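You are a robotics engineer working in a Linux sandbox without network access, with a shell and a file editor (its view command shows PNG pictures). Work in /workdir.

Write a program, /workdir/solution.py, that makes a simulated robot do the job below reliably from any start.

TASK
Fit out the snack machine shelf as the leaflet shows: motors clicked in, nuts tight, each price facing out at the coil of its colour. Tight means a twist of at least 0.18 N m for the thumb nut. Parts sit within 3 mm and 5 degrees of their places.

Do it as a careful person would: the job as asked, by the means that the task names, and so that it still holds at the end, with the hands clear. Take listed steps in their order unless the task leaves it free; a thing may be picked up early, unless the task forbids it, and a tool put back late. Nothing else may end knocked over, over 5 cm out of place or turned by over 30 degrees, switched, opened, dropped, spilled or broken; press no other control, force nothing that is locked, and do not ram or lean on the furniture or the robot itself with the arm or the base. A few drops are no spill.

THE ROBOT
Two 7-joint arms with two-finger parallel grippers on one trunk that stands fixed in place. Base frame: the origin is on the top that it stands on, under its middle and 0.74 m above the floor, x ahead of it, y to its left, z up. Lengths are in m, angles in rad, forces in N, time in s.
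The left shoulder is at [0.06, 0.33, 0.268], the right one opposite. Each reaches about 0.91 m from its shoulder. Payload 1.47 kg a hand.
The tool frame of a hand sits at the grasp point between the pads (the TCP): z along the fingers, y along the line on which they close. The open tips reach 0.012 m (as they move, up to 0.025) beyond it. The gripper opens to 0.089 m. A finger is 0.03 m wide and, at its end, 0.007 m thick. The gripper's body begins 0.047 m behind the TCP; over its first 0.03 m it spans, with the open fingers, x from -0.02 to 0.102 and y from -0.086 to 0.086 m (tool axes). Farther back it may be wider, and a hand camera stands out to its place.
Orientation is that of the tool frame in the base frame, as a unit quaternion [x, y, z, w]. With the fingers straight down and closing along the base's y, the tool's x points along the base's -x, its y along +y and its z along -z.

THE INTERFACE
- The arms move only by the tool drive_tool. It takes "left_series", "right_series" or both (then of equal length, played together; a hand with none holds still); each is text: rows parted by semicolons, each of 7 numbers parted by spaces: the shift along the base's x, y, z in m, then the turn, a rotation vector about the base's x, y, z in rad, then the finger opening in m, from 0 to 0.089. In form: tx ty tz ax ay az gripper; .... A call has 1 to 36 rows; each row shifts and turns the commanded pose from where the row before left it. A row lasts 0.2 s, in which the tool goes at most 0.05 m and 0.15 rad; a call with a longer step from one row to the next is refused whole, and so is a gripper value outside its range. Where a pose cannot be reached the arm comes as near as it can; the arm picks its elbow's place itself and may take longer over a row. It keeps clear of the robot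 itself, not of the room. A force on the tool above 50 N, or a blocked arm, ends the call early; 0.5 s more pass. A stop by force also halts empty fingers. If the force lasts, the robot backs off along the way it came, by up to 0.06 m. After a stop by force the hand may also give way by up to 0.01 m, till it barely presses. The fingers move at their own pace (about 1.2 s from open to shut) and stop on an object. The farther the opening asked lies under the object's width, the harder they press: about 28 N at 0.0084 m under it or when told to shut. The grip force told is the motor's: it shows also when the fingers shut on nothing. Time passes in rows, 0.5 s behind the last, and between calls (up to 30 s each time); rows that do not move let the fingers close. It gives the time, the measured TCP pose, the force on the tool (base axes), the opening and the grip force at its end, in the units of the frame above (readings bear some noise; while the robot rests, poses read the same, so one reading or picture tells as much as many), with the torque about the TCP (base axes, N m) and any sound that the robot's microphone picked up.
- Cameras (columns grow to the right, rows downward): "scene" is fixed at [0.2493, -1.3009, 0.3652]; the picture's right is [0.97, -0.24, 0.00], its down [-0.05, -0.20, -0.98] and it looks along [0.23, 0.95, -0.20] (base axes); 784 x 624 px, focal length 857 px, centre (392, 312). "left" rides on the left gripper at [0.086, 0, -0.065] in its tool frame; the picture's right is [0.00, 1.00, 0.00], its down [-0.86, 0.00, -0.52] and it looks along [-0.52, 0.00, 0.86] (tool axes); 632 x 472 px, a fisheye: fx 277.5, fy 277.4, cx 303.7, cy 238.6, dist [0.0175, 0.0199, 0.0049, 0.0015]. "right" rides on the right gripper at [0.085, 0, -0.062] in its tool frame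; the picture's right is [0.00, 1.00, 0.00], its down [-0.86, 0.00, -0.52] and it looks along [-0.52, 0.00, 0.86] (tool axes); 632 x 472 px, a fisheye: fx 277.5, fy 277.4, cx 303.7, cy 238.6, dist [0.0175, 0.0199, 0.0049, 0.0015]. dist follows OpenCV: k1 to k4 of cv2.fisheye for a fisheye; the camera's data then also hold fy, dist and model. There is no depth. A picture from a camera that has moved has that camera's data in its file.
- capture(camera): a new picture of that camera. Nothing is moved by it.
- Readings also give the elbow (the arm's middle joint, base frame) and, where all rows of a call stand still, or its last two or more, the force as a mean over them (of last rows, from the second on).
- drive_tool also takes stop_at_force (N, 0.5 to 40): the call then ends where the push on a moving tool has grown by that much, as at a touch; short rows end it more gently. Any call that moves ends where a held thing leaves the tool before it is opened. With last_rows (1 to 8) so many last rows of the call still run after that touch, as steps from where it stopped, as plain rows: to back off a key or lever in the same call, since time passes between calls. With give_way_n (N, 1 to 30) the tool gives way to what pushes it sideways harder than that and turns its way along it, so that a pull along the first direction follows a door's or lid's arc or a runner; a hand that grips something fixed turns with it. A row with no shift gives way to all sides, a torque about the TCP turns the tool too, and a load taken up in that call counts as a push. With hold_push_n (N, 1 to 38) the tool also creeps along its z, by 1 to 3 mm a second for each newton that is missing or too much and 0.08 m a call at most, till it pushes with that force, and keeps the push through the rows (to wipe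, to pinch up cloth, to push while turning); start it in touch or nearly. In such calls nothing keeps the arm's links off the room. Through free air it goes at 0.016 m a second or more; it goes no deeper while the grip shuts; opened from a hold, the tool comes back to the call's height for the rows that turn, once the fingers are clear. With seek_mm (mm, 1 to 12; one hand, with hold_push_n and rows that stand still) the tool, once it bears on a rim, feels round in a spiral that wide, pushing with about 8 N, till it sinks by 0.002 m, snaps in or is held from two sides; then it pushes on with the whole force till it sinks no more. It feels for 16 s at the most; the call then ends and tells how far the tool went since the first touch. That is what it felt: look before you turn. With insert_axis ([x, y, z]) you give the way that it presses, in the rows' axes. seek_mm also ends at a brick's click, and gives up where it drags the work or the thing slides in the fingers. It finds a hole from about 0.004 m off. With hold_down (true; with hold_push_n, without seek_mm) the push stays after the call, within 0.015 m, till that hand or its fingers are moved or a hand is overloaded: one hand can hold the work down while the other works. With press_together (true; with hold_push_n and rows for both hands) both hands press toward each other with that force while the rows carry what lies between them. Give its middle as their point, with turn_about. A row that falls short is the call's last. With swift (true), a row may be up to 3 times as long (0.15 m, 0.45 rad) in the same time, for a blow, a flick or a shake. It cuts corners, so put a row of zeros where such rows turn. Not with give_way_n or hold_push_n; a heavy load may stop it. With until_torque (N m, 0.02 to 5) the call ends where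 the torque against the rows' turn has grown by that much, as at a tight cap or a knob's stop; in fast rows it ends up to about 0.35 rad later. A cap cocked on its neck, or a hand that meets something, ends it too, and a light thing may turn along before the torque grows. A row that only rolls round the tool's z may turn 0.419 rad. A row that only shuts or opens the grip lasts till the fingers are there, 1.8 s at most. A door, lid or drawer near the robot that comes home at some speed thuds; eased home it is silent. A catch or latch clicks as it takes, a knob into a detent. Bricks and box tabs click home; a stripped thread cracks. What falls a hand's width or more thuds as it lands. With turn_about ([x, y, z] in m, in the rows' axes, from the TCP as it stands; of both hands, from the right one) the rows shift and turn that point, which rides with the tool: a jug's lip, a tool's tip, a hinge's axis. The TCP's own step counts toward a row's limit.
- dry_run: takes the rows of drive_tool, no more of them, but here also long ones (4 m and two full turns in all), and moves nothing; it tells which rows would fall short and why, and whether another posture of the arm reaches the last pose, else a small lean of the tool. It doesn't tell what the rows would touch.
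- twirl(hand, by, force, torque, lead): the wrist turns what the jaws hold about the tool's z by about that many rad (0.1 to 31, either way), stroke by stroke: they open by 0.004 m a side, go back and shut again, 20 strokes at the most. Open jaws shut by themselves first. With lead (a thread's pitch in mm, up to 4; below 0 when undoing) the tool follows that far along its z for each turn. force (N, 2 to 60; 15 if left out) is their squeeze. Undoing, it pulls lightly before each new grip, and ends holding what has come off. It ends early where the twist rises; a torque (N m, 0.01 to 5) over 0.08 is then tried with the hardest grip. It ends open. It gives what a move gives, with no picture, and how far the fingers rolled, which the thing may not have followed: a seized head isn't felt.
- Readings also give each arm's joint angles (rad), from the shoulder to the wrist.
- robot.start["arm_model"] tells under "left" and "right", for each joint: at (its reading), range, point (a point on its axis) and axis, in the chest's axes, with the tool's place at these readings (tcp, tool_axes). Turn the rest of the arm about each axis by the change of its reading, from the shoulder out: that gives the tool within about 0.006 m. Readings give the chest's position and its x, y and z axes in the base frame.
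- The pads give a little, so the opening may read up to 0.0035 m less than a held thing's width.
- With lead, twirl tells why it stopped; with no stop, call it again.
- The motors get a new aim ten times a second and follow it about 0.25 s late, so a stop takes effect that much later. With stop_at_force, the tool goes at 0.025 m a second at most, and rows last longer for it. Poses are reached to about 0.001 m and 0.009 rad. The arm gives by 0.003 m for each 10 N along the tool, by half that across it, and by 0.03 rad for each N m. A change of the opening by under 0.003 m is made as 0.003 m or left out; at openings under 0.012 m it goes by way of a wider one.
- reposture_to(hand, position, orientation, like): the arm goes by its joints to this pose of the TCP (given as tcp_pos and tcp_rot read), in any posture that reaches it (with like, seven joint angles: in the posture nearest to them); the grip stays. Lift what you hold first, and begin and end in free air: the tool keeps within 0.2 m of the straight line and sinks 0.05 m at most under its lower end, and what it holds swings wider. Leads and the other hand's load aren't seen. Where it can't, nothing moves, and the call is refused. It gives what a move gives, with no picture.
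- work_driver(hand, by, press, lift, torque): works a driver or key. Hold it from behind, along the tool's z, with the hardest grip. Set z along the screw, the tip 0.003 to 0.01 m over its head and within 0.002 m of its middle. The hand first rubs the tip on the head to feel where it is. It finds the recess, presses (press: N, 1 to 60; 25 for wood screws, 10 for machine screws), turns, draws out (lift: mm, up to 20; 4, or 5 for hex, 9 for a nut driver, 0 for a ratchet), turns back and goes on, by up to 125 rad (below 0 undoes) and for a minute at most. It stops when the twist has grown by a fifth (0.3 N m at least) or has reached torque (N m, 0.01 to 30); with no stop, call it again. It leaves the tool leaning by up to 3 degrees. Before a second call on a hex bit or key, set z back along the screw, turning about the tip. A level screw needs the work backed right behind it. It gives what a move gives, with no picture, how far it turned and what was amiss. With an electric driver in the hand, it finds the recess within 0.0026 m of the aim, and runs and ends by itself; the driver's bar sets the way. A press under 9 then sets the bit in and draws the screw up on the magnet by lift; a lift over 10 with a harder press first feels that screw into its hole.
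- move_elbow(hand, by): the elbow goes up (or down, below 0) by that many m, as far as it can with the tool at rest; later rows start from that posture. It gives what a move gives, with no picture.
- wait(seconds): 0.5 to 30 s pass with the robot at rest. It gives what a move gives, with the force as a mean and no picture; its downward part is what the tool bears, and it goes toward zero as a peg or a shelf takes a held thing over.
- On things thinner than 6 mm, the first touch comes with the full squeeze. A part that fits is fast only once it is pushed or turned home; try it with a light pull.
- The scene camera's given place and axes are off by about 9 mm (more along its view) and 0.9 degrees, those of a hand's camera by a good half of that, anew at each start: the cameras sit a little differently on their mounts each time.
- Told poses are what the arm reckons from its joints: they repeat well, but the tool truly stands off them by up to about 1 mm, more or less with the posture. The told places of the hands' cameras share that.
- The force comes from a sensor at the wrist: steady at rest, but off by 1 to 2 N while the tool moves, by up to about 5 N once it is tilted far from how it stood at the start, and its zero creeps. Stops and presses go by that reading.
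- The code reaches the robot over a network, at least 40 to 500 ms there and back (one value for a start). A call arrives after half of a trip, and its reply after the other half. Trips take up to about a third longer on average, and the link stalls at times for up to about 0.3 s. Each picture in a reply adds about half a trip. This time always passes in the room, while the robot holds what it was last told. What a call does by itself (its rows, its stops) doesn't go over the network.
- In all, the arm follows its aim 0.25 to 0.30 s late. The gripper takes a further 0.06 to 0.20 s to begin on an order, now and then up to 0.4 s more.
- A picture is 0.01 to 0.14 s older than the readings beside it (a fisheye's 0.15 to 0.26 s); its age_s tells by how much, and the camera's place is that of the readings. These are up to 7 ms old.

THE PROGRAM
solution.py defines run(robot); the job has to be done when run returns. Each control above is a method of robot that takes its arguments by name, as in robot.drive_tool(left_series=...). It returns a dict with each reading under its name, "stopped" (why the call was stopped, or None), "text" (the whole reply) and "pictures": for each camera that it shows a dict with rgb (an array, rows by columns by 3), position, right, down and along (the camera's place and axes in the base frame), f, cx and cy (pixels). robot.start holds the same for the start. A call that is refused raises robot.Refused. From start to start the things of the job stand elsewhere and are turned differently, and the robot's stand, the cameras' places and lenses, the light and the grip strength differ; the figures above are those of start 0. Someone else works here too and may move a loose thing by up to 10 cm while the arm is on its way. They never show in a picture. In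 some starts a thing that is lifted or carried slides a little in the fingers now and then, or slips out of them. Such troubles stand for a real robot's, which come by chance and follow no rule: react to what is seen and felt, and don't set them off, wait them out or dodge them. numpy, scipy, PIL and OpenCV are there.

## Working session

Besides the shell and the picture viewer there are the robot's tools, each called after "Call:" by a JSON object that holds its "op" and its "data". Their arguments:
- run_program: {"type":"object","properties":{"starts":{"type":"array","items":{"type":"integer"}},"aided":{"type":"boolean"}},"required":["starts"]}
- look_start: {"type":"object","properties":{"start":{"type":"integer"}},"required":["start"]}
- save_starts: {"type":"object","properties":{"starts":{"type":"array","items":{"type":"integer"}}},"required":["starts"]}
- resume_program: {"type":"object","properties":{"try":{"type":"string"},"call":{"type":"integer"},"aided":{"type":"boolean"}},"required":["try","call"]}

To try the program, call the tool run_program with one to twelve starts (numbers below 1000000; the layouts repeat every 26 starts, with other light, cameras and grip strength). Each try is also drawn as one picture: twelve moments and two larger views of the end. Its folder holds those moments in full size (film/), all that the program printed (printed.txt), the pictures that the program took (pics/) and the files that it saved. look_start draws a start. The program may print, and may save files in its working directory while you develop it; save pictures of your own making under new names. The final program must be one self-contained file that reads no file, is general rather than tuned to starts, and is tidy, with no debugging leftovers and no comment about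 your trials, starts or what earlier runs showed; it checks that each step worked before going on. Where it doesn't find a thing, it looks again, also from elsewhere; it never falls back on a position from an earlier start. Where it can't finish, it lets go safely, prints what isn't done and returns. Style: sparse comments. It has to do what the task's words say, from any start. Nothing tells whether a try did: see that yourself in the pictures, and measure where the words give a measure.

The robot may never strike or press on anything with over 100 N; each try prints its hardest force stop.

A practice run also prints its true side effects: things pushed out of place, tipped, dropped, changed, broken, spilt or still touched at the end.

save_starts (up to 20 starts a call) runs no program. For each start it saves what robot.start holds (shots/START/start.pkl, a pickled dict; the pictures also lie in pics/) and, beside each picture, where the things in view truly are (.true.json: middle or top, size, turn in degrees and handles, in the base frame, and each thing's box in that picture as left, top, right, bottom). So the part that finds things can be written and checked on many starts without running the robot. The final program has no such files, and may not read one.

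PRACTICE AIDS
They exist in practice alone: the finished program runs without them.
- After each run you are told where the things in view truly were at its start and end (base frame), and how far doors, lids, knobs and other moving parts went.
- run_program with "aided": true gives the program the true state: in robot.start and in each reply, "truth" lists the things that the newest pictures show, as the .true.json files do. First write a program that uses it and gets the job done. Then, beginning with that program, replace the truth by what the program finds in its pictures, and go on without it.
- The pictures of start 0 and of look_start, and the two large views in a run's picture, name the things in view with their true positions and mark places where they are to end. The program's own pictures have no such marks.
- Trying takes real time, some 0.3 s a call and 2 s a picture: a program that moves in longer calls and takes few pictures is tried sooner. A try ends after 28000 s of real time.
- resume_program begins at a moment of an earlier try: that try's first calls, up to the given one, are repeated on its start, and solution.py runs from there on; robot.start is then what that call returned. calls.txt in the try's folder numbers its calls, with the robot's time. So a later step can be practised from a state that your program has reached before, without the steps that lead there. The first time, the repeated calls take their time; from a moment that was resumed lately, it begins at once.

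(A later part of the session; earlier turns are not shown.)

```bash
cd /workdir && cat src/d_parts.py src/i_plan.py
```

```text
# ---------------------------------------------------------------- the parts (mm)

WOOD, DARK, BLACK, GREY, STEEL, WHITE, IVORY, BLUE, RED, YELLOW, GREEN = range(11)
UNSEEN = 255
LANES = {RED: -72, YELLOW: 0, GREEN: 72}
TURNS = {RED: 4, YELLOW: 5, GREEN: 7}
NAMES = {RED: 'red', YELLOW: 'yellow', GREEN: 'green'}
FLOOR, STUD_Y, POST_TOP, POCKET_Y = 5.8, 101.9, 63.5, -120.4


def tip(opening):
    """How far the finger tips reach beyond the TCP."""
    return (np.sqrt(55 ** 2 - (opening / MM / 2 - 9) ** 2) - 30.5) * MM


def hand_boxes(opening):
    o, t = opening / MM / 2, tip(opening) / MM
    finger = [((-15.6, 15.6), (o, o + 7), (t - 39, t)), ((-7.7, 7.7), (o, o + 14), (t - 39, t - 7.3)),
              ((-17, 17), (max(o - 16, 0), o + 22), (-50, t - 37)), ((-12, 12), (0, o + 36), (-60, min(t - 50, -36)))]
    body = [((-22, 22), (-64 - 0.55 * o, 64 + 0.55 * o), (-82, -45)), ((-42, 42), (-55, 55), (-160, -75)),
            ((20, 105), (-19, 19), (-135, -44)), ((-66, -20), (-26, 26), (-135, -86))]
    return np.array(finger + [(x, (-y[1], -y[0]), z) for x, y, z in finger] + body) * MM


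def finger_shape(opening):
    o, t = opening / MM / 2, tip(opening) / MM
    plate = [(s * x, z) for s in (1, -1) for x, z in ((13.6, t), (15.6, t - 2), (15.6, t - 39))]
    return Shape([solid for s in (1, -1) for solid in (
        prism(plate, 1, (s * (o + 0.2), s * (o + 7)), BLACK),
        box((-7.7, 7.7), (s * (o + 7), s * (o + 13.9)), (t - 39, t - 7.3), BLACK))], 2.0)


class Grasp:
    def __init__(self, pose, width, gapes, cost, firm):
        self.pose, self.width, self.gapes, self.cost, self.firm = pose, width * MM, np.array(gapes) * MM, cost, firm


def pinches(point, across, toward, leans, width, depth, spares=(20, 12, 7), cost=0.0, firm=False, sides=(0,)):
    """Grasps that close along across at a point, their tips depth beyond it. Firm ones may fit the part."""
    found = []
    for lean, sense, side in itertools.product(np.radians(leans), (1, -1), sides):
        axes = np.c_[np.cross(sense * across, toward), sense * across, toward]
        pose = shift(*np.array(point) * MM) @ turn(across, lean) @ frame(axes)
        found.append(Grasp(pose @ shift(side * MM, 0, depth * MM - tip(width * MM)), width,
                           [np.clip(width + s, 12.5, 88) for s in spares], cost + abs(side) / 20 + firm * 2 * abs(lean), firm))
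    return found


def resting(shape, down):
    T = frame(Rotation.align_vectors([-Z], [down])[0].as_matrix())
    return moved(T, (0, 0, -carry(T, shape.corners)[:, 2].min()))


def turns_about(point, axes, angles):
    centre = shift(*np.array(point) * MM)
    return [centre @ turn(axis, angle) @ inv(centre) for axis in axes for angle in np.radians(angles)]


class Kind:
    """A shape with the ways it can lie, be held and be mistaken. The rise takes it clear of its seat."""

    def __init__(self, name, colour, shape, downs=(-Z,), grasps=(), twins=(0.0,), rise=0.0, mixups=()):
        self.name, self.colour, self.shape, self.grasps, self.rise = name, colour, shape, list(grasps), rise * MM
        self.rests = [resting(shape, np.array(down, float)) for down in downs]
        self.twins, self.mixups = [turn(Z, angle) for angle in twins], list(mixups)
        self.hull = shape.cloud[ConvexHull(shape.cloud).vertices]
        self.bounds = np.stack([shape.cloud.min(0), shape.cloud.max(0)], 1)
        marked = shape.patches[shape.patch_colours == colour]
        self.mark, self.mark_size = marked.mean(0), np.sort(np.ptp(marked, axis=0))[1] * 0.6

    def foot(self, pose):
        return carry(pose, self.shape.corners)[:, 2].min()


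def shelf_kind():
    solids = [box((-108.2, 108.2), (-126, 123), (0, FLOOR), DARK), box((-108.2, 108.2), (123, 126), (0, 17), DARK),
              box((-108.2, 108.2), (-126, -114.4), (FLOOR, 9.1), DARK),
              box((-108.2, 108.2), (71.9, 75.9), (FLOOR, 23.2), DARK)]
    solids += [box(xs, (71.9, 75.9), (23.2, 37.2), DARK) for xs in ((-108.2, -78), (-66, -6), (6, 66), (78, 108.2))]
    for s in (1, -1):
        solids.append(box((s * 108.2, s * 111), (-126, 123), (0, 37), DARK))
        for x in LANES.values():
            edge = POCKET_Y + s * 5.8
            solids += [
                prism(ring(2.8, 8, (x + s * 12, 103.8)), 2, (FLOOR, 13), STEEL),
                prism([(x + s * u, z) for u, z in ((26.5, 9.1), (26.5, 20.2), (24.6, 20.2), (23.5, 17.7), (23.5, 9.1))],
                      1, (-126, -114.4), DARK),
                prism([(edge - s * v, z) for v, z in ((0, 9.1), (0, 20.2), (1.8, 20.2), (2.9, 17.7), (2.9, 9.1))],
                      0, (x - 26.5, x + 26.5), DARK)]
        for x, ys in itertools.product((-36, 36), ((-110.45, -102.4), (64, 71.9))):
            cheek = ((5.35, FLOOR), (5.35, 29.1), (3.8, 29.1), (2.46, 25.4), (2.46, FLOOR))
            solids.append(prism([(x + s * u, z) for u, z in cheek], 1, ys, DARK))
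        solids += [prism(ring(7, 6, (s * 36, STUD_Y), 0.5), 2, (FLOOR, POST_TOP), STEEL),
                   prism(ring(2.8, 12, (s * 36, STUD_Y)), 2, (POST_TOP, 76), STEEL),
                   box((s * 30.65, s * 41.35), (-114.1, -110.45), (FLOOR, 29.1), DARK)]
    return Kind('shelf', DARK, Shape(solids), mixups=turns_about((0, 0, 0), [Z], (90, 180, 270)))


def divider_kind():
    outline = [(-90.25, 0), (-90.25, 35.5), (-66.25, 56), (90.25, 56), (90.25, 0)]
    grasps = []
    for y in (0, -25, 25, -50, 50, 70):
        grasps += pinches((0, y, 45), X, -Z, (0, -15, 15, -30, 30), 4, 11, cost=abs(y) / 25, firm=True)
    for y in (0, -25, 25):
        grasps += pinches((0, y, 28), Z, X, (0, 180), 56, 1.5, cost=abs(y) / 50)
    return Kind('divider', GREY, Shape([prism(outline, 0, (-2, 2), GREY)]), (-Z, X, -X), grasps, rise=26,
                mixups=turns_about((0, 0, 28), np.eye(3), [180]))


def motor_kind():
    solids = [box((-20, 20), (-15, 12), (0, 11), BLUE), box((-19.8, 19.8), (-11.8, 11.8), (11, 56.8), BLUE),
              box((-17, 17), (-9, 9), (56.8, 57.1), WHITE), box((-14, 14), (-27, -11.8), (11, 19), IVORY)]
    solids += [prism([(s * x, z) for x, z in ((14, 19), (14, 44), (5.9, 44), (4.4, 41), (4.4, 19))],
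                     1, (-27, -11.8), IVORY) for s in (1, -1)]
    around = range(0, 360, 15)
    grasps = pinches((0, 0, 51), Y, -Z, (0,), 24, 5.5, firm=True)
    grasps += pinches((0, 0, 30), X, -Z, around, 40, 8, (24, 14, 8))
    grasps += pinches((0, 0, 44), X, -Z, around, 40, 8, (24, 14, 8), cost=0.6)
    grasps += pinches((0, -7.5, 28), Y, -Z, around, 39, 4, (24, 14, 8), cost=0.8)
    grasps += pinches((0, 0, 28.5), Z, X, range(0, 360, 30), 57, 6, cost=1.0)
    grasps += pinches((0, 0, 53), Y, -Z, (-12, 12), 24, 4.5, cost=2.0, firm=True)
    return Kind('motor', BLUE, Shape(solids, 2.0), (-Z, -Y, Y, X, -X, Z), grasps, rise=14,
                mixups=turns_about((0, 0, 28.5), np.eye(3), [180]))


def coil_kind(colour):
    pitch = 160 / TURNS[colour]

    def wire(t):
        angle = 2 * np.pi * (t + 0.75)
        return np.stack([25.5 * np.cos(angle), -4 - pitch * t, 27.2 + 25.5 * np.sin(angle)], -1)

    solids = [prism(ring(29.39, 8, (0, 27.2), 0.5), 1, (-6, 6), colour), box((-4, 4), (6, 28), (22.2, 32.2), colour)]
    grasps = []
    for t in np.arange(0.5, TURNS[colour], 1 / 24):
        point = wire(t)
        inward = unit(np.array([0, point[1], 27.2]) - point)
        if abs(point[1] + 58) < 34:
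            across = unit(np.cross(wire(t + 1e-3) - wire(t - 1e-3), inward))
            firm = inward[2] < -0.85
            cost = abs(point[1] + 58) / 15 + firm * 3 * abs(inward[0])
            grasps += pinches(point, across, inward, (0,), 4, min(pitch / 4.6, 6.5), (min(pitch - 14.5, 14), 6), cost, firm)
    helix = wire(np.linspace(0.1, TURNS[colour], 44 * TURNS[colour]))
    downs = [(np.sin(a), 0, -np.cos(a)) for a in np.arange(8) * np.pi / 4]
    return Kind(NAMES[colour] + ' coil', colour, Shape(solids, 2.5, helix, 2.0), downs, grasps, rise=30,
                mixups=turns_about((0, 0, 27.2), [Y], range(45, 360, 45)))


def cover_kind():
    solids = [box((-104, 104), (-24, 24), (0, 2.6), STEEL), box((-4, 4), (-18, 18), (2.6, 21), BLACK)]
    solids += [prism(ring(3.9, 8, (x, 0)), 2, (2.6, 2.8), STEEL) for x in (-36, 36)]
    grasps = pinches((0, 0, 13), X, -Z, (0,), 8, 8, firm=True)
    grasps += pinches((0, 0, 16), X, -Z, (-15, 15, -30, 30), 8, 5, firm=True)
    grasps += pinches((0, 0, 16), Y, -Z, (0, -15, 15, -30, 30), 36, 5, cost=1.5, firm=True)
    for x in (-25, 25):
        grasps += pinches((x, 0, 1.3), Y, Z, (0, 180), 48, 1, cost=1.0)
    return Kind('cover', STEEL, Shape(solids), (-Z, (0.19, 0, 1), (0, 0.7, 1)), grasps, (0, np.pi), rise=16)


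def nut_kind():
    solids = [prism(ring(12.2, 24), 2, (4, 16), BLACK), prism(ring(8, 16), 2, (0, 4), BLACK)]
    grasps = []
    for angle in np.radians(range(0, 180, 30)):
        across = np.array([np.cos(angle), np.sin(angle), 0])
        grasps += pinches((0, 0, 10), across, -Z, (0,), 24, 5, firm=True)
        grasps += pinches((0, 0, 10), across, -Z, (30, 60, 120, 150, 210, 240, 300, 330), 24, 3, sides=(-9, 9))
    return Kind('thumb nut', BLACK, Shape(solids, 2.0), (-Z, Z, X), grasps, np.arange(12) * np.pi / 6, rise=8,
                mixups=turns_about((0, 0, 8), [X], [180]))


def tag_kind(colour):
    solids = [box((-23, 23), (-2.4, 2.4), (0, 32), colour), box((-18, 18), (-2.6, -2.4), (14, 29), WHITE)]
    grasps = pinches((0, 0, 25), Y, -Z, (0,), 4.8, 6, firm=True)
    grasps += pinches((0, 0, 27), Y, -Z, (-20, 20), 4.8, 5, firm=True)
    grasps += pinches((0, 0, 8), X, Y, (0, 180), 46, 1.9) + pinches((0, 0, 16), Z, Y, (0, 180), 32, 1.9, cost=1.0)
    for y in (-0.9, 0.9):
        grasps += pinches((0, y, 23), X, -Z, (-45, 45), 46, 0, cost=0.5, sides=(-14, 14))
    return Kind(NAMES[colour] + ' price tag', colour, Shape(solids, 2.0), (-Z, -Y, Y), grasps, rise=13,
                mixups=turns_about((0, 0, 16), np.eye(3), [180]))


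@functools.lru_cache(12)
def hand_kind(millimetres):
    return Kind('hand', UNSEEN, Shape([box(*b, UNSEEN) for b in hand_boxes(millimetres * MM) / MM], 6.0))


SHELF, DIVIDER, MOTOR, COVER, NUT = shelf_kind(), divider_kind(), motor_kind(), cover_kind(), nut_kind()
COILS = {colour: coil_kind(colour) for colour in LANES}
TAGS = {colour: tag_kind(colour) for colour in LANES}
LEAFLET = Kind('leaflet', WHITE, Shape([prism([(-96.5, 1), (53.5, 264.4), (55, 263.4), (-95, 0)], 0, (-210, 210), WHITE),
                                        box((-210, 210), (-90, 96.5), (-3, 2), STEEL)], 6.0))
LEAFLET.rests = [np.eye(4)]
THIN = (DIVIDER, *TAGS.values())
RACK = Kind('rack', WOOD, Shape([box((-42, 42), (-60, 60), (0, 4), WOOD)]
                                + [box((-42, 42), (y - 6, y + 6), (4, 22), WOOD) for y in (-50, 50)]))
HOLDER = Kind('holder', WOOD, Shape([box((-30, 30), (-72, 72), (0, 4), WOOD)]
                                    + [box((-26, 26), (y - 5.5, y + 5.5), (4, 15), WOOD) for y in (-55, 0, 55)]))
FULL_RACK = Kind('rack of dividers', GREY, Shape(RACK.shape.solids + [
    Solid(DIVIDER.shape.corners / MM + (x, 0, 8), GREY) for x in (-22, 22)]), mixups=[turn(Z, np.pi)])
COLUMN = Kind('column', WHITE, Shape([prism(ring(radius, 12), 2, zs, WHITE) for radius, zs in (
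    (65, (0, 14)), (49, (14, 200)), (72, (200, 330)))] + [box((-95, -40), (-15, 15), (20, 60), WHITE)], 6.0))
MAST = Kind('mast', BLACK, Shape([
    prism(ring(47, 12), 2, (0, 60), BLACK), box((-128, 80), (-28, 28), (60, 116), BLACK),
    prism([(-24, 116), (24, 116), (-20, 800), (-130, 800)], 1, (-21, 21), BLACK)], 6.0))


class Thing:
    """A part at a pose in the base frame or, while an arm holds it, in that arm's tool frame."""

    def __init__(self, kind, pose):
        self.kind, self.pose = kind, pose
        self.arm = self.seat = None
        self.lost = self.tilted = self.checked = False
        self.haunts, self.failures, self.refits = [], {}, 0

    @property
    def middle(self):
        return carry(self.pose, self.kind.shape.middle)

    @property
    def placed(self):
        return self.pose if self.arm is None else self.arm.pose @ self.pose

    @property
    def cloud(self):
        return carry(self.placed, self.kind.shape.cloud)


# ---------------------------------------------------------------- choosing how to move a part

class Hold:
    """An arm on a part in one pose: the grasp, the joint angles, the opening that clears it and what all that costs."""

    def __init__(self, arm, grasp, pose, q, cost):
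        self.arm, self.grasp, self.pose, self.q, self.cost = arm, grasp, pose, q, cost
        self.gape = self.back = self.lift = self.pick = self.reached = None

    @property
    def tool(self):
        return self.pose @ self.grasp.pose

    @property
    def poised(self):
        return self.tool @ shift(0, 0, -self.back)

    @property
    def hover(self):
        return moved(self.tool, self.lift * Z)


def holds(arm, pairs, around):
    """Those pairs of a grasp and a part's pose that the arm reaches from above, the handiest first."""
    pairs = [(grasp, pose, cost) for grasp, pose, cost in pairs if (pose[2, :3] @ grasp.pose[:3, 2]) < -0.35]
    if not pairs:
        return []
    tools = np.array([pose @ grasp.pose for grasp, pose, _ in pairs])
    joints, strains = arm.postures(tools, around)
    found = [Hold(arm, grasp, pose, q, cost + strain + 3 * (1 + T[2, 2]))
             for (grasp, pose, cost), T, q, strain in zip(pairs, tools, joints, strains) if strain < np.inf]
    return sorted(found, key=lambda hold: hold.cost)


def workable(hold, kind, around):
    """Whether the hand has room there and on its way in and out; sets the opening and adds what a tight fit costs."""
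    arm, T, grasp = hold.arm, hold.tool, hold.grasp
    berth = around.berth(arm.links(hold.q))[0]
    if around.hand_gap(T, grasp.width, 0.001) < 0.0003 or berth < BERTH[0]:
        return False
    hold.cost += 12 * np.exp((BERTH[0] - berth) / 0.02)
    own = carry(inv(grasp.pose), kind.shape.cloud).T
    ways = [T, moved(T, 0.015 * Z)] + [T @ shift(0, 0, -back) for back in (0.012, 0.03, 0.055)]
    room, hold.gape = max((round(min(boxes_gap(hand_boxes(gape), own, 0.008), *(around.hand_gap(W, gape, 0.008) for W in ways)), 5),
                           gape) for gape in grasp.gapes)
    if room < 0.0007:
        return False
    backs = np.array([0.085, 0.065, 0.045])
    tools = np.array([T @ shift(0, 0, -back) for back in backs])
    joints, found = arm.chain.settle(tools, np.tile(hold.q, (3, 1)))
    found &= (around.links_gap(arm.links(joints)) > 0.005) & [around.hand_gap(W, 0.05, 0.007) > 0.006 for W in tools]
    extra = np.maximum(arm.strain(joints) - arm.strain(hold.q[None]), 0) + 6 * (joints[:, 5] * hold.q[5] < 0) + (0, 1, 2)
    extra[~found] = np.inf
    hold.back, hold.cost = backs[extra.argmin()], hold.cost + 6 * np.exp(-room / 0.002) + extra.min()
    return hold.cost < np.inf


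def first_workable(options, kind, arounds, count, tries=120):
    found = (hold for hold in options[:tries] if workable(hold, kind, arounds[hold.arm]))
    return sorted(itertools.islice(found, count), key=lambda hold: hold.cost)


class Planner:
    """Plans for one part, with everything else where it is now."""

    def __init__(self, table, thing):
        self.table, self.thing, self.kind = table, thing, thing.kind
        self.arounds = {arm: table.around(arm, thing, idle_arm=False) for arm in table.arms.values()}

    def picks(self, pose, grasps, count):
        return [hold for arm, around in self.arounds.items() for hold in first_workable(
            holds(arm, [(g, pose, g.cost + self.thing.failures.get((arm, g), 0)) for g in grasps], around), self.kind, self.arounds, count)]

    def puts(self, choices):
        """Holds for putting down, from pairs of a pick and a target with its extra cost."""
        found = []
        for arm, around in self.arounds.items():
            pairs = [(pick.grasp, target, pick.cost + extra) for pick, target, extra in choices if pick.arm is arm]
            found += holds(arm, pairs, around)
        picks = {(pick.arm, pick.grasp): pick for pick, _, _ in choices}
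        for put in found:
            put.pick = picks[put.arm, put.grasp]
            put.cost += 0.25 * np.abs(put.q - put.pick.q).max() + 3 * norm(put.tool[:3, 3] - put.pick.tool[:3, 3])
        return sorted(found, key=lambda hold: hold.cost)

    def portable(self, put):
        """Whether there is a way from the pick to a clear place just above the put; sets how high that is."""
        arm, around, pick = put.arm, self.arounds[put.arm], put.pick
        put.lift = next((lift for lift in np.arange(0.012, 0.12, 0.004)
                         if around.load_gap(moved(put.pose, lift * Z), self.kind) > 0.006), 0.12) + 0.012
        q = arm.nearby(put.hover, put.q)
        return q is not None and bool(arm.route(around, pick.tool, pick.q, put.hover, q, pick.grasp.width,
                                                (self.kind, inv(pick.grasp.pose)))) and self.reachable(pick)

    def reachable(self, pick):
        if pick.pose is self.thing.pose and pick.reached is None:
            q = pick.arm.nearby(pick.poised, pick.q)
            around = self.table.around(pick.arm, idle_arm=False)
            pick.reached = q is not None and bool(pick.arm.way(around, pick.poised, q, 0.089))
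        return pick.reached is not False

    def in_place(self):
        """A hold on a part that is to stay where it is."""
        picks = sorted(self.picks(self.thing.pose, [g for g in self.kind.grasps if g.firm], 6), key=lambda hold: hold.cost)
        pick = next(filter(self.reachable, picks), None)
        if pick:
            pick.pick, pick.lift = pick, 0.0
        return pick

    def direct(self, pose, seat, count=4):
        """The best way to take the part from a pose straight to its seat, if there is one."""
        picks = self.picks(pose, [g for g in self.kind.grasps if g.firm], 4 * count)
        puts = self.puts([(pick, seat @ twin, 0) for pick in picks for twin in self.kind.twins])
        return next(filter(self.portable, first_workable(puts, self.kind, self.arounds, 2 * count)), None)

    def finishers(self, seat):
        """What it costs each arm at the least to put the part in its seat."""
        costs = {}
        for arm, around in self.arounds.items():
            pairs = [(g, seat @ twin, g.cost + self.thing.failures.get((arm, g), 0))
                     for g in self.kind.grasps if g.firm for twin in self.kind.twins[:2]]
            costs[arm] = min((put.cost for put in first_workable(holds(arm, pairs, around), self.kind, self.arounds, 3)), default=30)
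        return costs

    def spots(self, near, seat, count):
        """Free places on the table, each as the level pose of the part's middle, and how awkward they are."""
        random, table = np.random.default_rng(int(10 * sum(self.thing.failures.values()))), self.table
        points = np.c_[near[:2] + random.normal(size=(4000, 2)) * random.choice((0.06, 0.15, 0.35), (4000, 1)), np.zeros(4000)]
        clutter = np.vstack([t.cloud for t in table.known(self.thing)])
        room = cKDTree(clutter[clutter[:, 2] < 0.15, :2]).query(points[:, :2])[0] - self.kind.shape.radius
        reach, costs = {arm: norm(points[:, :2] - arm.chain.shoulder[:2]) for arm in self.arounds}, self.finishers(seat)
        odd = np.min([((reach[arm] - 0.48) / 0.17) ** 4 + np.exp((0.25 - reach[table.other(arm)]) / 0.02) + cost
                      for arm, cost in costs.items()], axis=0) - min(costs.values())
        free = np.flatnonzero((room > 0.012) & (odd < 5) & within(table.sides, points, self.kind.shape.radius + 0.05))[:count]
        return [(planar(*points[i, :2], random.uniform(0, 2 * np.pi)), 3 * np.exp(-room[i] / 0.025) + odd[i]) for i in free]

    def useful(self, pose, seat):
        """The grasps that take the part from a pose to its seat, or else to a rest that is tilted less."""
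        better = [rest for rest in self.kind.rests if tilt(rest, seat) < tilt(pose, seat) - 0.2]
        return [g for g in self.kind.grasps if self.clears_table(g, pose)
                and (g.firm or any(self.clears_table(g, rest) for rest in better))]

    def rest(self, pose, seat, worst):
        """The best way to put the part on the table, less than worst off its seated tilt, to take it on from there."""
        rests = [moved(rest, carry(rest, self.kind.shape.middle) * (-1, -1, 0)) for rest in self.kind.rests if tilt(rest, seat) < worst]
        grasps = [g for g in self.kind.grasps if any(self.clears_table(g, rest) for rest in rests)]
        picks = self.picks(pose, grasps, 12)
        ways = [(pick, rest, 8 * tilt(rest, seat)) for pick in picks for rest in rests if self.clears_table(pick.grasp, rest)]
        ways = sorted(ways, key=lambda way: way[0].cost + way[2] + 3 * (1 + way[1][2, :3] @ way[0].grasp.pose[:3, 2]))[:10]
        spots = self.spots(pose[:3, 3], seat, 1800 // len(ways)) if ways else []
        puts = self.puts([(pick, spot @ rest, odd + off) for pick, rest, off in ways for spot, odd in spots])
        best, checked = None, 0
        for put in puts[:300]:
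            if checked > 25 or best and put.cost > best.cost - 3:
                break
            if workable(put, self.kind, self.arounds[put.arm]):
                checked += 1
                onward = self.direct(put.pose, seat, 1) if tilt(put.pose, seat) < 0.1 else min(
                    self.picks(put.pose, self.useful(put.pose, seat), 1), key=lambda hold: hold.cost, default=None)
                if onward and (not best or put.cost + onward.cost < best.cost) and self.portable(put):
                    best, put.cost = put, put.cost + onward.cost
        return best

    @staticmethod
    def clears_table(grasp, rest):
        T = rest @ grasp.pose
        return T[2, 2] < -0.35 and all(carry(T, corners_of(hand_boxes(opening)))[:, 2].min() > 0.0003
                                       for opening in (grasp.width, grasp.gapes[-1]))

    def next_move(self, seat):
        """A hold to put the part with, its pick beside it, and whether that puts it in its seat."""
        pose = self.thing.pose
        direct, off = self.direct(pose, seat), tilt(pose, seat)
        if direct and direct.cost < 14:
            return direct, True
        rest = self.rest(pose, seat, max(off - 0.2, 0.1))
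        if direct and (not rest or direct.cost < rest.cost + 3):
            return direct, True
        return rest or self.rest(pose, seat, off + 0.2) or self.rest(pose, seat, np.inf), False
```

```bash
cd /workdir && cat src/h_cell.py
```

```text
# ---------------------------------------------------------------- keeping track of the table

SURVEY = (('right', 0.36, -0.56, -38, 0.2, 0.089), ('left', 0.42, -0.02, -45, 0.5, 0.089),
          ('left', 0.16, -0.05, -75, 0.1, 0.089), ('left', 0.39, 0.12, -30, 0.1, 0.03), ('left', 0.3, 0.19, -40, -0.15, 0.089),
          ('right', 0.55, -0.52, -15, 0.5, 0.06), ('right', 0.53, -0.24, 10, 0.5, 0.03), ('right', 0.37, -0.12, 35, 0.2, 0.089))
SURVEY_HEIGHT, OVER_LEAFLET, OVER_PARTS = 0.32, 0.27, 0.075
TOUCH_UP = np.array([0.002, 0.002, 1e-5, 1e-4, 1e-4, 0.03])
STEADY = np.array([0.0003, 0.0005, 0.0003, 0.002, 0.002, 0.002])
SLIDING = np.array([0.004, 0.0006, 0.004, 0.005, 0.12, 0.005])
ASKEW = np.array([0.003, 0.003, 0.002, 0.03, 0.03, 0.03])


def plausible(thing):
    return (thing is not None and thing.edge_share > 0.42 and thing.extent > 40
            and (thing.kind.colour == GREY or thing.colour_share > 0.05))


def certain(thing):
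    return plausible(thing) and thing.edge_share > 0.5 and thing.lead > max(30, 0.04 * thing.merit)


def clearly_better(new, old):
    return new if new.merit > old.merit + 0.02 * abs(old.merit) + 5 else old


def misfit(kind, pose, seated):
    """How far a part is shifted and turned from its seat."""
    points = [(0, 0, 0), kind.shape.middle]
    angle = min(norm(untwist(inv(seated @ twin) @ pose)[3:]) for twin in kind.twins)
    return norm(carry(pose, points) - carry(seated, points)).max(), tilt(pose, seated) if kind is NUT else angle


def tilt(A, B):
    return np.arccos(np.clip(A[2, :3] @ B[2, :3], -1, 1))


def walls_round(sides):
    """The walls stand close behind the table and a little way off its ends."""
    facing = sides[:, :2] @ min(sides[sides[:, 0] > 0.5], key=lambda side: side[2])[:2]
    return (sides + np.where(facing > 0.7, 0.025, 0.12)[:, None] * Z)[facing > -0.7]


class Table:
    """The arms, what they have seen, and where things are taken to be."""

    def __init__(self, robot):
        self.robot, self.state = robot, dict(robot.start)
        self.arms = {name: Arm(robot, self.state, name) for name in ('left', 'right')}
        self.things = [Thing(MAST, np.eye(4))] + [arm.column for arm in self.arms.values()]
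        self.parts, self.views, self.shelf, self.stocked = [], [], None, False
        self.sides = self.walls = np.zeros((0, 3))
        self.floor = OVER_LEAFLET

    def other(self, arm):
        return next(a for a in self.arms.values() if a is not arm)

    def known(self, but=None):
        return [t for t in self.things if not t.lost and t is not but]

    def around(self, arm, but=None, idle_arm=True):
        other = self.other(arm)
        clouds = [t.cloud for t in self.known(but) if t.arm is not arm and t is not arm.column]
        if idle_arm:
            clouds += [other.cloud(), other.hand.cloud]
        floor = max(self.floor, OVER_PARTS * any(t.lost for t in self.parts))
        return Surroundings(np.vstack(clouds), arm.column.cloud, floor, self.walls, other.posts(other.joints if idle_arm else None))

    def go(self, arm, goal, jaw=None):
        q, cost = arm.postures([goal])
        if cost[0] == np.inf:
            raise Snag('out of reach')
        arm.travel(self.around(arm), goal, q[0], jaw)

    def make_way(self, arm, postures):
        """Folds the other arm away from where this one is about to go."""
        other, stops = self.other(arm), np.array([arm.joints, *postures])
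        joints = np.vstack([np.linspace(a, b, 7) for a, b in zip(stops, stops[1:])])
        sweep = np.vstack([arm.cloud(q) for q in joints])
        tree, wrists = cKDTree(np.vstack([sweep, sweep + 0.08 * Z])), cKDTree(arm.links(joints)[:, 6:].reshape(-1, 3))

        def crowding(q):
            berth = wrists.query(other.posts(q)[11:])[0].min()
            return np.exp(-tree.query(other.cloud(q))[0] / 0.025).sum() + np.exp((BERTH[1] - berth) / 0.02)

        now = crowding(other.joints)
        if now < 0.3 or other.load:
            return
        around, parks = self.around(other), []
        for T, q, strain in self.parks(other):
            cost = crowding(q) + 0.05 * (strain + np.abs(q - other.joints).sum())
            if cost < now - 0.1 and around.hand_gap(T, 0.089) > 0.02:
                parks.append((cost, T, q))
        for _, T, q in sorted(parks, key=lambda park: park[0])[:25]:
            if other.way(around, T, q, 0.089):
                return other.travel(around, T, q)

    def parks(self, arm):
        """Poses high up near the arm's own shoulder, with their joint angles and strain."""
        poses = [hanging((*(arm.chain.shoulder[:2] + radius * ring(1, 1, phase=angle / 2 / np.pi)[0]), height), angle + side)
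                 for radius, height in ((0.26, 0.33), (0.2, 0.42), (0.32, 0.44))
                 for angle in np.radians(range(-165, 180, 15)) for side in (-1.3, 0, 1.3)]
        room = Surroundings(np.zeros((1, 3)), np.zeros((1, 3)), 0.0, self.walls, None)
        return [(T, q, strain) for T, q, strain in zip(poses, *arm.postures(poses))
                if strain < np.inf and room.links_gap(arm.links(q))[0] > 0.008]

    def snap(self, arm):
        arm.call('wait', seconds=0.5)
        picture = self.robot.capture(camera=arm.name)['pictures'][arm.name]
        arm.camera = arm.camera or Camera(picture)
        view = View(arm.camera, picture, arm, self.other(arm).hand)
        floor = ground(view)
        develop(view, (view.scenery(self.known())[0] == 9) & within(self.sides, floor) & (norm(floor - (0.35, -0.2)) < 0.6))
        self.views = self.views[-17:] + [view]
        return view

    def look(self, point, distance=0.2, facing=np.zeros(3), arm=None, jaw=0.089, square=0.0):
        """Takes a picture of a point from a new side: if it can, from the one that facing points to or from behind."""
        seen = [unit(point - v.pose[:3, 3]) * min(1, 1.4 * distance / norm(point - v.pose[:3, 3]))
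                for v in self.views if arm in (None, v.arm)]
        busy = [a for a in self.arms.values() if a.load]
        screens = [(t.kind.shape, inv(t.pose)) for t in self.known() + [a.hand for a in busy] if t.arm is None]
        poses, merits = [], []
        for yaw, lean in itertools.product(np.arange(16) * np.pi / 8, (0.3, -0.05, -0.35, -0.65)[:3 + (norm(facing[:2]) > 0.8)]):
            T = hanging((0, 0, 0), yaw, lean)
            eye = T @ MOUNT @ turn(X, 0.15)
            ray = eye[:3, 2]
            if abs(ray @ facing) < square:
                continue
            poses.append(moved(T, point - ray * distance - eye[:3, 3]))
            hidden = any(shape.hides(carry(back, point - ray * distance), carry(back, [point - 0.06 * ray]))[0] for shape, back in screens)
            merits.append(max(-8 * ray @ facing, 6 * ray @ facing) - 10 * hidden
                          - sum(5 * (d @ d) * np.exp(-norm(unit(d) - ray) ** 2 / 0.3) for d in seen))
        options, arounds = [], {}
        for a in [arm] if arm else [a for a in self.arms.values() if not a.load]:
            arounds[a] = self.around(a, idle_arm=bool(busy))
            joints, costs = a.postures(poses, arounds[a])
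            costs += 0.15 * np.abs(joints - a.joints).max(1) + 2 * norm(a.aim[:3, 3] - point) - merits
            usable = (costs < np.inf) & (arounds[a].berth(a.links(joints)) > BERTH[1])
            options += [(costs[i], a, poses[i], joints[i]) for i in np.flatnonzero(usable)]
        options = [option for option in options if arounds[option[1]].hand_gap(option[2], 0.089) > (0.025 if busy else 0.015)]
        for _, a, T, q in sorted(options, key=lambda option: option[0])[:8]:
            if a.way(arounds[a], T, q, 0.089):
                self.make_way(a, [q])
                if a.way(self.around(a), T, q, 0.089):
                    a.travel(self.around(a), T, q, jaw)
                    return self.snap(a)
        if distance > 0.45:
            raise Snag('no place to look from')
        return self.look(point, distance + 0.05, facing, arm, jaw, square)

    def blind_spot(self, near):
        """The place on the table that has been seen worst, favouring those near a point."""
        grid = np.dstack(np.meshgrid(*(np.arange(a, b, 0.03) for a, b in zip(*WORK_AREA)), 0.03))
        reach = np.min([norm(grid[..., :2] - arm.chain.shoulder[:2]) for arm in self.arms.values()], axis=0)
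        need = within(self.sides, grid, 0.03) * (reach < 0.85) / (1 if near is None else 1 + (norm(grid - near) / 0.07) ** 3)
        for view in self.views:
            P = carry(inv(view.pose), grid)
            cells = view.camera.cells(view.camera.project(P))
            shown = 0.3 * ~view.camera.rim[cells] + 0.7 * (norm(P) < view.scenery(self.known())[0][cells])
            need = need * np.exp(-2 * shown * np.minimum(0.3 / norm(P), 1) ** 3)
        return grid.reshape(-1, 3)[cv2.GaussianBlur(need, (0, 0), 1.5).argmax()]

    def search(self, thing, near):
        kind, search = thing.kind, Search(self.views, self.known(), self.sides)
        if not self.stocked:
            return search.lying(kind, [shift(0, 0, 5 * MM)] + kind.rests[1:] if kind in TAGS.values() else kind.rests)
        found = search.lying(kind, kind.rests, near, self.shelf)
        if thing.haunts:
            haunting = search.best(kind, thing.haunts * 10, 2 * TOUCH_UP, LYING)
            found = haunting if not found or haunting.merit > found.merit - 0.1 * abs(found.merit) else found
        tumbled = search.tumbled(kind, near, found)
        return tumbled if tumbled and (not found or tumbled.merit > found.merit + 0.15 * abs(found.merit) + 15) else found

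    def locate(self, thing, near=None, looks=9):
        """Finds a lost thing, looking again from other sides until it is sure of it."""
        kind = thing.kind
        for attempt in range(looks + 1):
            found = self.search(thing, near if attempt < 5 else None) if self.views else None
            if certain(found) or plausible(found) and (attempt >= 3 or kind is LEAFLET):
                thing.pose, thing.lost, thing.tilted = found.pose, False, found.tilted
                return
            if attempt == looks:
                raise Snag(f'cannot find the {kind.name}')
            if plausible(found) or found and found.edge_share > 0.3 and attempt % 2:
                self.look(found.middle, 0.15 + 0.5 * kind.shape.radius, found.pose[:3, np.ptp(kind.bounds, axis=1).argmin()])
            else:
                self.look(self.blind_spot(near), 0.22)

    def lose(self, thing, *views):
        thing.lost, thing.seat, thing.checked, self.views = True, None, False, list(views)

    def refit(self, thing, view):
        """Touches up the pose of a thing at rest from one view; tells whether it is still about there."""
        spread = TOUCH_UP + thing.tilted * np.array([0, 0, 0.001, 0.02, 0.02, 0])
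        search = Search([view], self.known(thing), self.sides)
        found = search.near(thing.kind, [thing.pose], spread, spread / 5)
        if thing.kind in (COVER, *TAGS.values()):
            found = search.slide(found, found.pose[:3, 0], (-7.5, 7.5), spread / 5)
        if plausible(found):
            thing.pose = found.pose
        return plausible(found)

    def audit(self, view, but=None):
        """Marks the loose parts as lost that are not where this view should show them."""
        for thing in self.parts:
            if thing is not but and thing.seat is None and thing.arm is None and not thing.lost \
                    and norm(thing.middle - view.pose[:3, 3]) < 0.3:
                found = Search([view], self.known(thing), self.sides).judge(thing.kind, thing.pose, TOUCH_UP / 3)
                if found.extent > 150 and found.edge_share < 0.25:
                    self.lose(thing, view)

    def gauge_load(self, view, side=None):
        """Measures how the held part sits in the fingers. Its own hand's camera sees a thin part edge on."""
        arm, thing = view.arm, view.arm.load
        kind, down = thing.kind, -arm.pose[2, :3]
        search = Search([view, side] if side else [view], self.known(thing), self.sides, arm)
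        kept = search.judge(kind, thing.pose, STEADY)
        if side or kind not in (DIVIDER, NUT):
            kept = clearly_better(search.slide(kept, down, (-1.5, 12), STEADY), kept)
        if side or kind not in (*THIN, NUT):
            spread = SLIDING + (kind in COILS.values()) * np.array([0, 0, 0, 0.04, 0, 0.03])
            starts = [kept.pose] * 3 + [moved(thing.pose, sag * down) for sag in np.linspace(0, 0.009, 10)]
            found = search.near(kind, starts, spread, np.maximum(spread / 6, STEADY))
            kept = clearly_better(search.slide(found, X, (-4.5, 4.5), np.maximum(spread / 6, STEADY)), kept)
        thing.pose = kept.pose

    def side_view(self, arm):
        """What the other arm sees of this one's load, if it can get there."""
        thing, self.views = arm.load, []
        try:
            view = self.look(carry(thing.placed, thing.kind.shape.middle), 0.18 + 0.3 * thing.kind.shape.radius,
                             arm.pose[:3, 1], square=0.42)
        except Snag as snag:
            print(f'No side view: {snag}')
            view = None
        else:
            self.line_up(view)
        self.make_way(arm, [arm.joints])
        return view

    def line_up(self, view):
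        fit([sight(self.shelf, view, self.known())], {}, (4, 3, 2, 1.5), [view])

    def gauge_shelf(self, view):
        """Touches up the pose of the shelf, and with it those of the parts in it."""
        for slack in (0, 0.005, 0.03):
            if slack:
                others = [t for t in self.known(self.shelf) if t.seat is None]
                self.shelf.pose = Search([view], others, self.sides).near(
                    SHELF, [self.shelf.pose] * 60, np.array([slack, slack, 0, 0, 0, 5 * slack]), TOUCH_UP).pose
                self.seat_parts()
            sighting = sight(self.shelf, view, self.known())
            fit([sighting], {self.shelf: TOUCH_UP / 3}, (4, 3, 2, 1.5), [view])
            self.seat_parts()
            borne, length = sighting.support()
            if borne > 0.33 * length:
                return
        self.lose(self.shelf, view)
        raise Snag('the shelf has moved')

    def follow_shelf(self):
        seated = [t for t in self.parts if t.seat is not None]
        for attempt in range(4):
            self.look(self.shelf.pose[:3, 3], 0.28)
            found = Search(self.views, [t for t in self.known() if t not in seated], self.sides).near(
                SHELF, [self.shelf.pose] * 200, np.array([0.05, 0.05, 0, 0, 0, 0.2]), LYING)
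            if attempt and found.edge_share > 0.3:
                self.shelf.pose, self.shelf.lost = found.pose, False
                return self.gauge_shelf(self.views[-1])
        raise Snag('cannot find the shelf')

    def seat_parts(self):
        for thing in self.parts:
            if thing.seat is not None:
                thing.pose = self.shelf.pose @ thing.seat

    def inspect(self, thing):
        """Measures where a fitted part is, from the present views."""
        kind, search = thing.kind, Search(self.views, self.known(thing), self.sides)
        if kind not in THIN:
            return search.near(kind, [thing.pose] * 5, ASKEW, ASKEW / 4)
        found = search.best(kind, [thing.pose] * 5, ASKEW, ASKEW / 4)
        return search.slide(found, found.pose[:3, int(kind is DIVIDER)], (-6, 6), ASKEW / 4)

    def verify(self, thing, view=None):
        """Checks from up to three sides that a fitted part sits in its seat; if not, it counts as loose again."""
        kind, self.views = thing.kind, [view] if view and thing.kind not in THIN else []
        facing = {DIVIDER: X, **dict.fromkeys(TAGS.values(), -Y)}.get(kind, np.zeros(3))
        for count in (1, 2, 3):
            if len(self.views) < count:
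                self.look(thing.middle, 0.16 + 0.4 * kind.shape.radius, thing.pose[:3, :3] @ facing)
            (self.gauge_shelf if count == 1 else self.line_up)(self.views[-1])
            found = self.inspect(thing)
            off, angle = misfit(kind, found.pose, thing.pose)
            if plausible(found) and off < 0.0022 + 0.0003 * min(thing.refits, 2) and (angle < 0.06 or kind is NUT):
                thing.checked = True
                return
        thing.refits += 1
        if plausible(found):
            thing.seat, thing.pose, thing.tilted = None, found.pose, True
        else:
            self.lose(thing, *self.views)
        raise Snag('it is not in its seat')

    def add(self, kind, pose=None):
        thing = Thing(kind, np.eye(4) if pose is None else pose)
        if pose is None:
            self.locate(thing)
        self.things.append(thing)
        return thing

    def calibrate(self, reaches, views=()):
        """Fits the shelf and the cameras' mounts together; tells how much of the shelf's edges then shows."""
        sightings = [sight(self.shelf, view, self.known()) for view in self.views]
        fit(sightings + [finger_sighting(view) for view in self.views], {self.shelf: LYING}, reaches, views,
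            [arm.camera for arm in self.arms.values()])
        borne, length = np.sum([s.support() for s in sightings], axis=0)
        return borne / (length + 1)

    def survey(self):
        for arm in self.arms.values():
            arm.glide(moved(arm.aim, (0, 0, max(SURVEY_HEIGHT - arm.aim[2, 3], 0))))
        for name, x, y, yaw, lean, jaw in SURVEY:
            self.go(self.arms[name], hanging((x, y, SURVEY_HEIGHT), np.radians(yaw), lean), jaw)
            self.snap(self.arms[name])

    def find_shelf(self):
        for attempt in range(4):
            for arm in self.arms.values():
                centre_on_fingers(arm.camera, [view for view in self.views if view.arm is arm])
            self.sides = table_sides(self.views, np.array([arm.chain.shoulder[:2] for arm in self.arms.values()]))
            self.walls = walls_round(self.sides)
            self.shelf = Search(self.views, self.known(), self.sides).lying(SHELF, SHELF.rests)
            if self.shelf and self.calibrate((6, 5, 4, 3, 2)) > 0.42:
                break
            self.look(self.shelf.middle if self.shelf and attempt % 2 == 0 else self.blind_spot(None), 0.4)
        else:
            raise Snag('cannot find the shelf')
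        self.things.append(self.shelf)
        self.add(LEAFLET)
        self.floor = OVER_PARTS
        for name, jaw in itertools.product(('right', 'left'), (0.089, 0.045, 0.014)):
            self.look(self.shelf.pose[:3, 3], 0.23, Z, self.arms[name], jaw)
        self.calibrate((4, 3, 2, 1.5, 1.5), self.views)
        for arm in self.arms.values():
            arm.camera.doubt = 0.0015

    def take_stock(self):
        self.parts = [self.add(kind) for kind in (*COILS.values(), MOTOR, MOTOR, MOTOR, *TAGS.values(), COVER, NUT, NUT)]
        tags = [t for t in self.parts if t.kind in TAGS.values()]
        self.add(HOLDER, planar(*np.median([t.middle[:2] for t in tags], axis=0), heading(tags[0].pose)))
        rack = self.add(FULL_RACK)
        rack.kind = RACK
        self.parts += [self.add(DIVIDER, rack.pose @ shift(x * MM, 0, 8 * MM)) for x in (-22, 22)]
        for view in self.views:
            view.layers.clear()
        self.stocked, self.floor = True, 0.0
```

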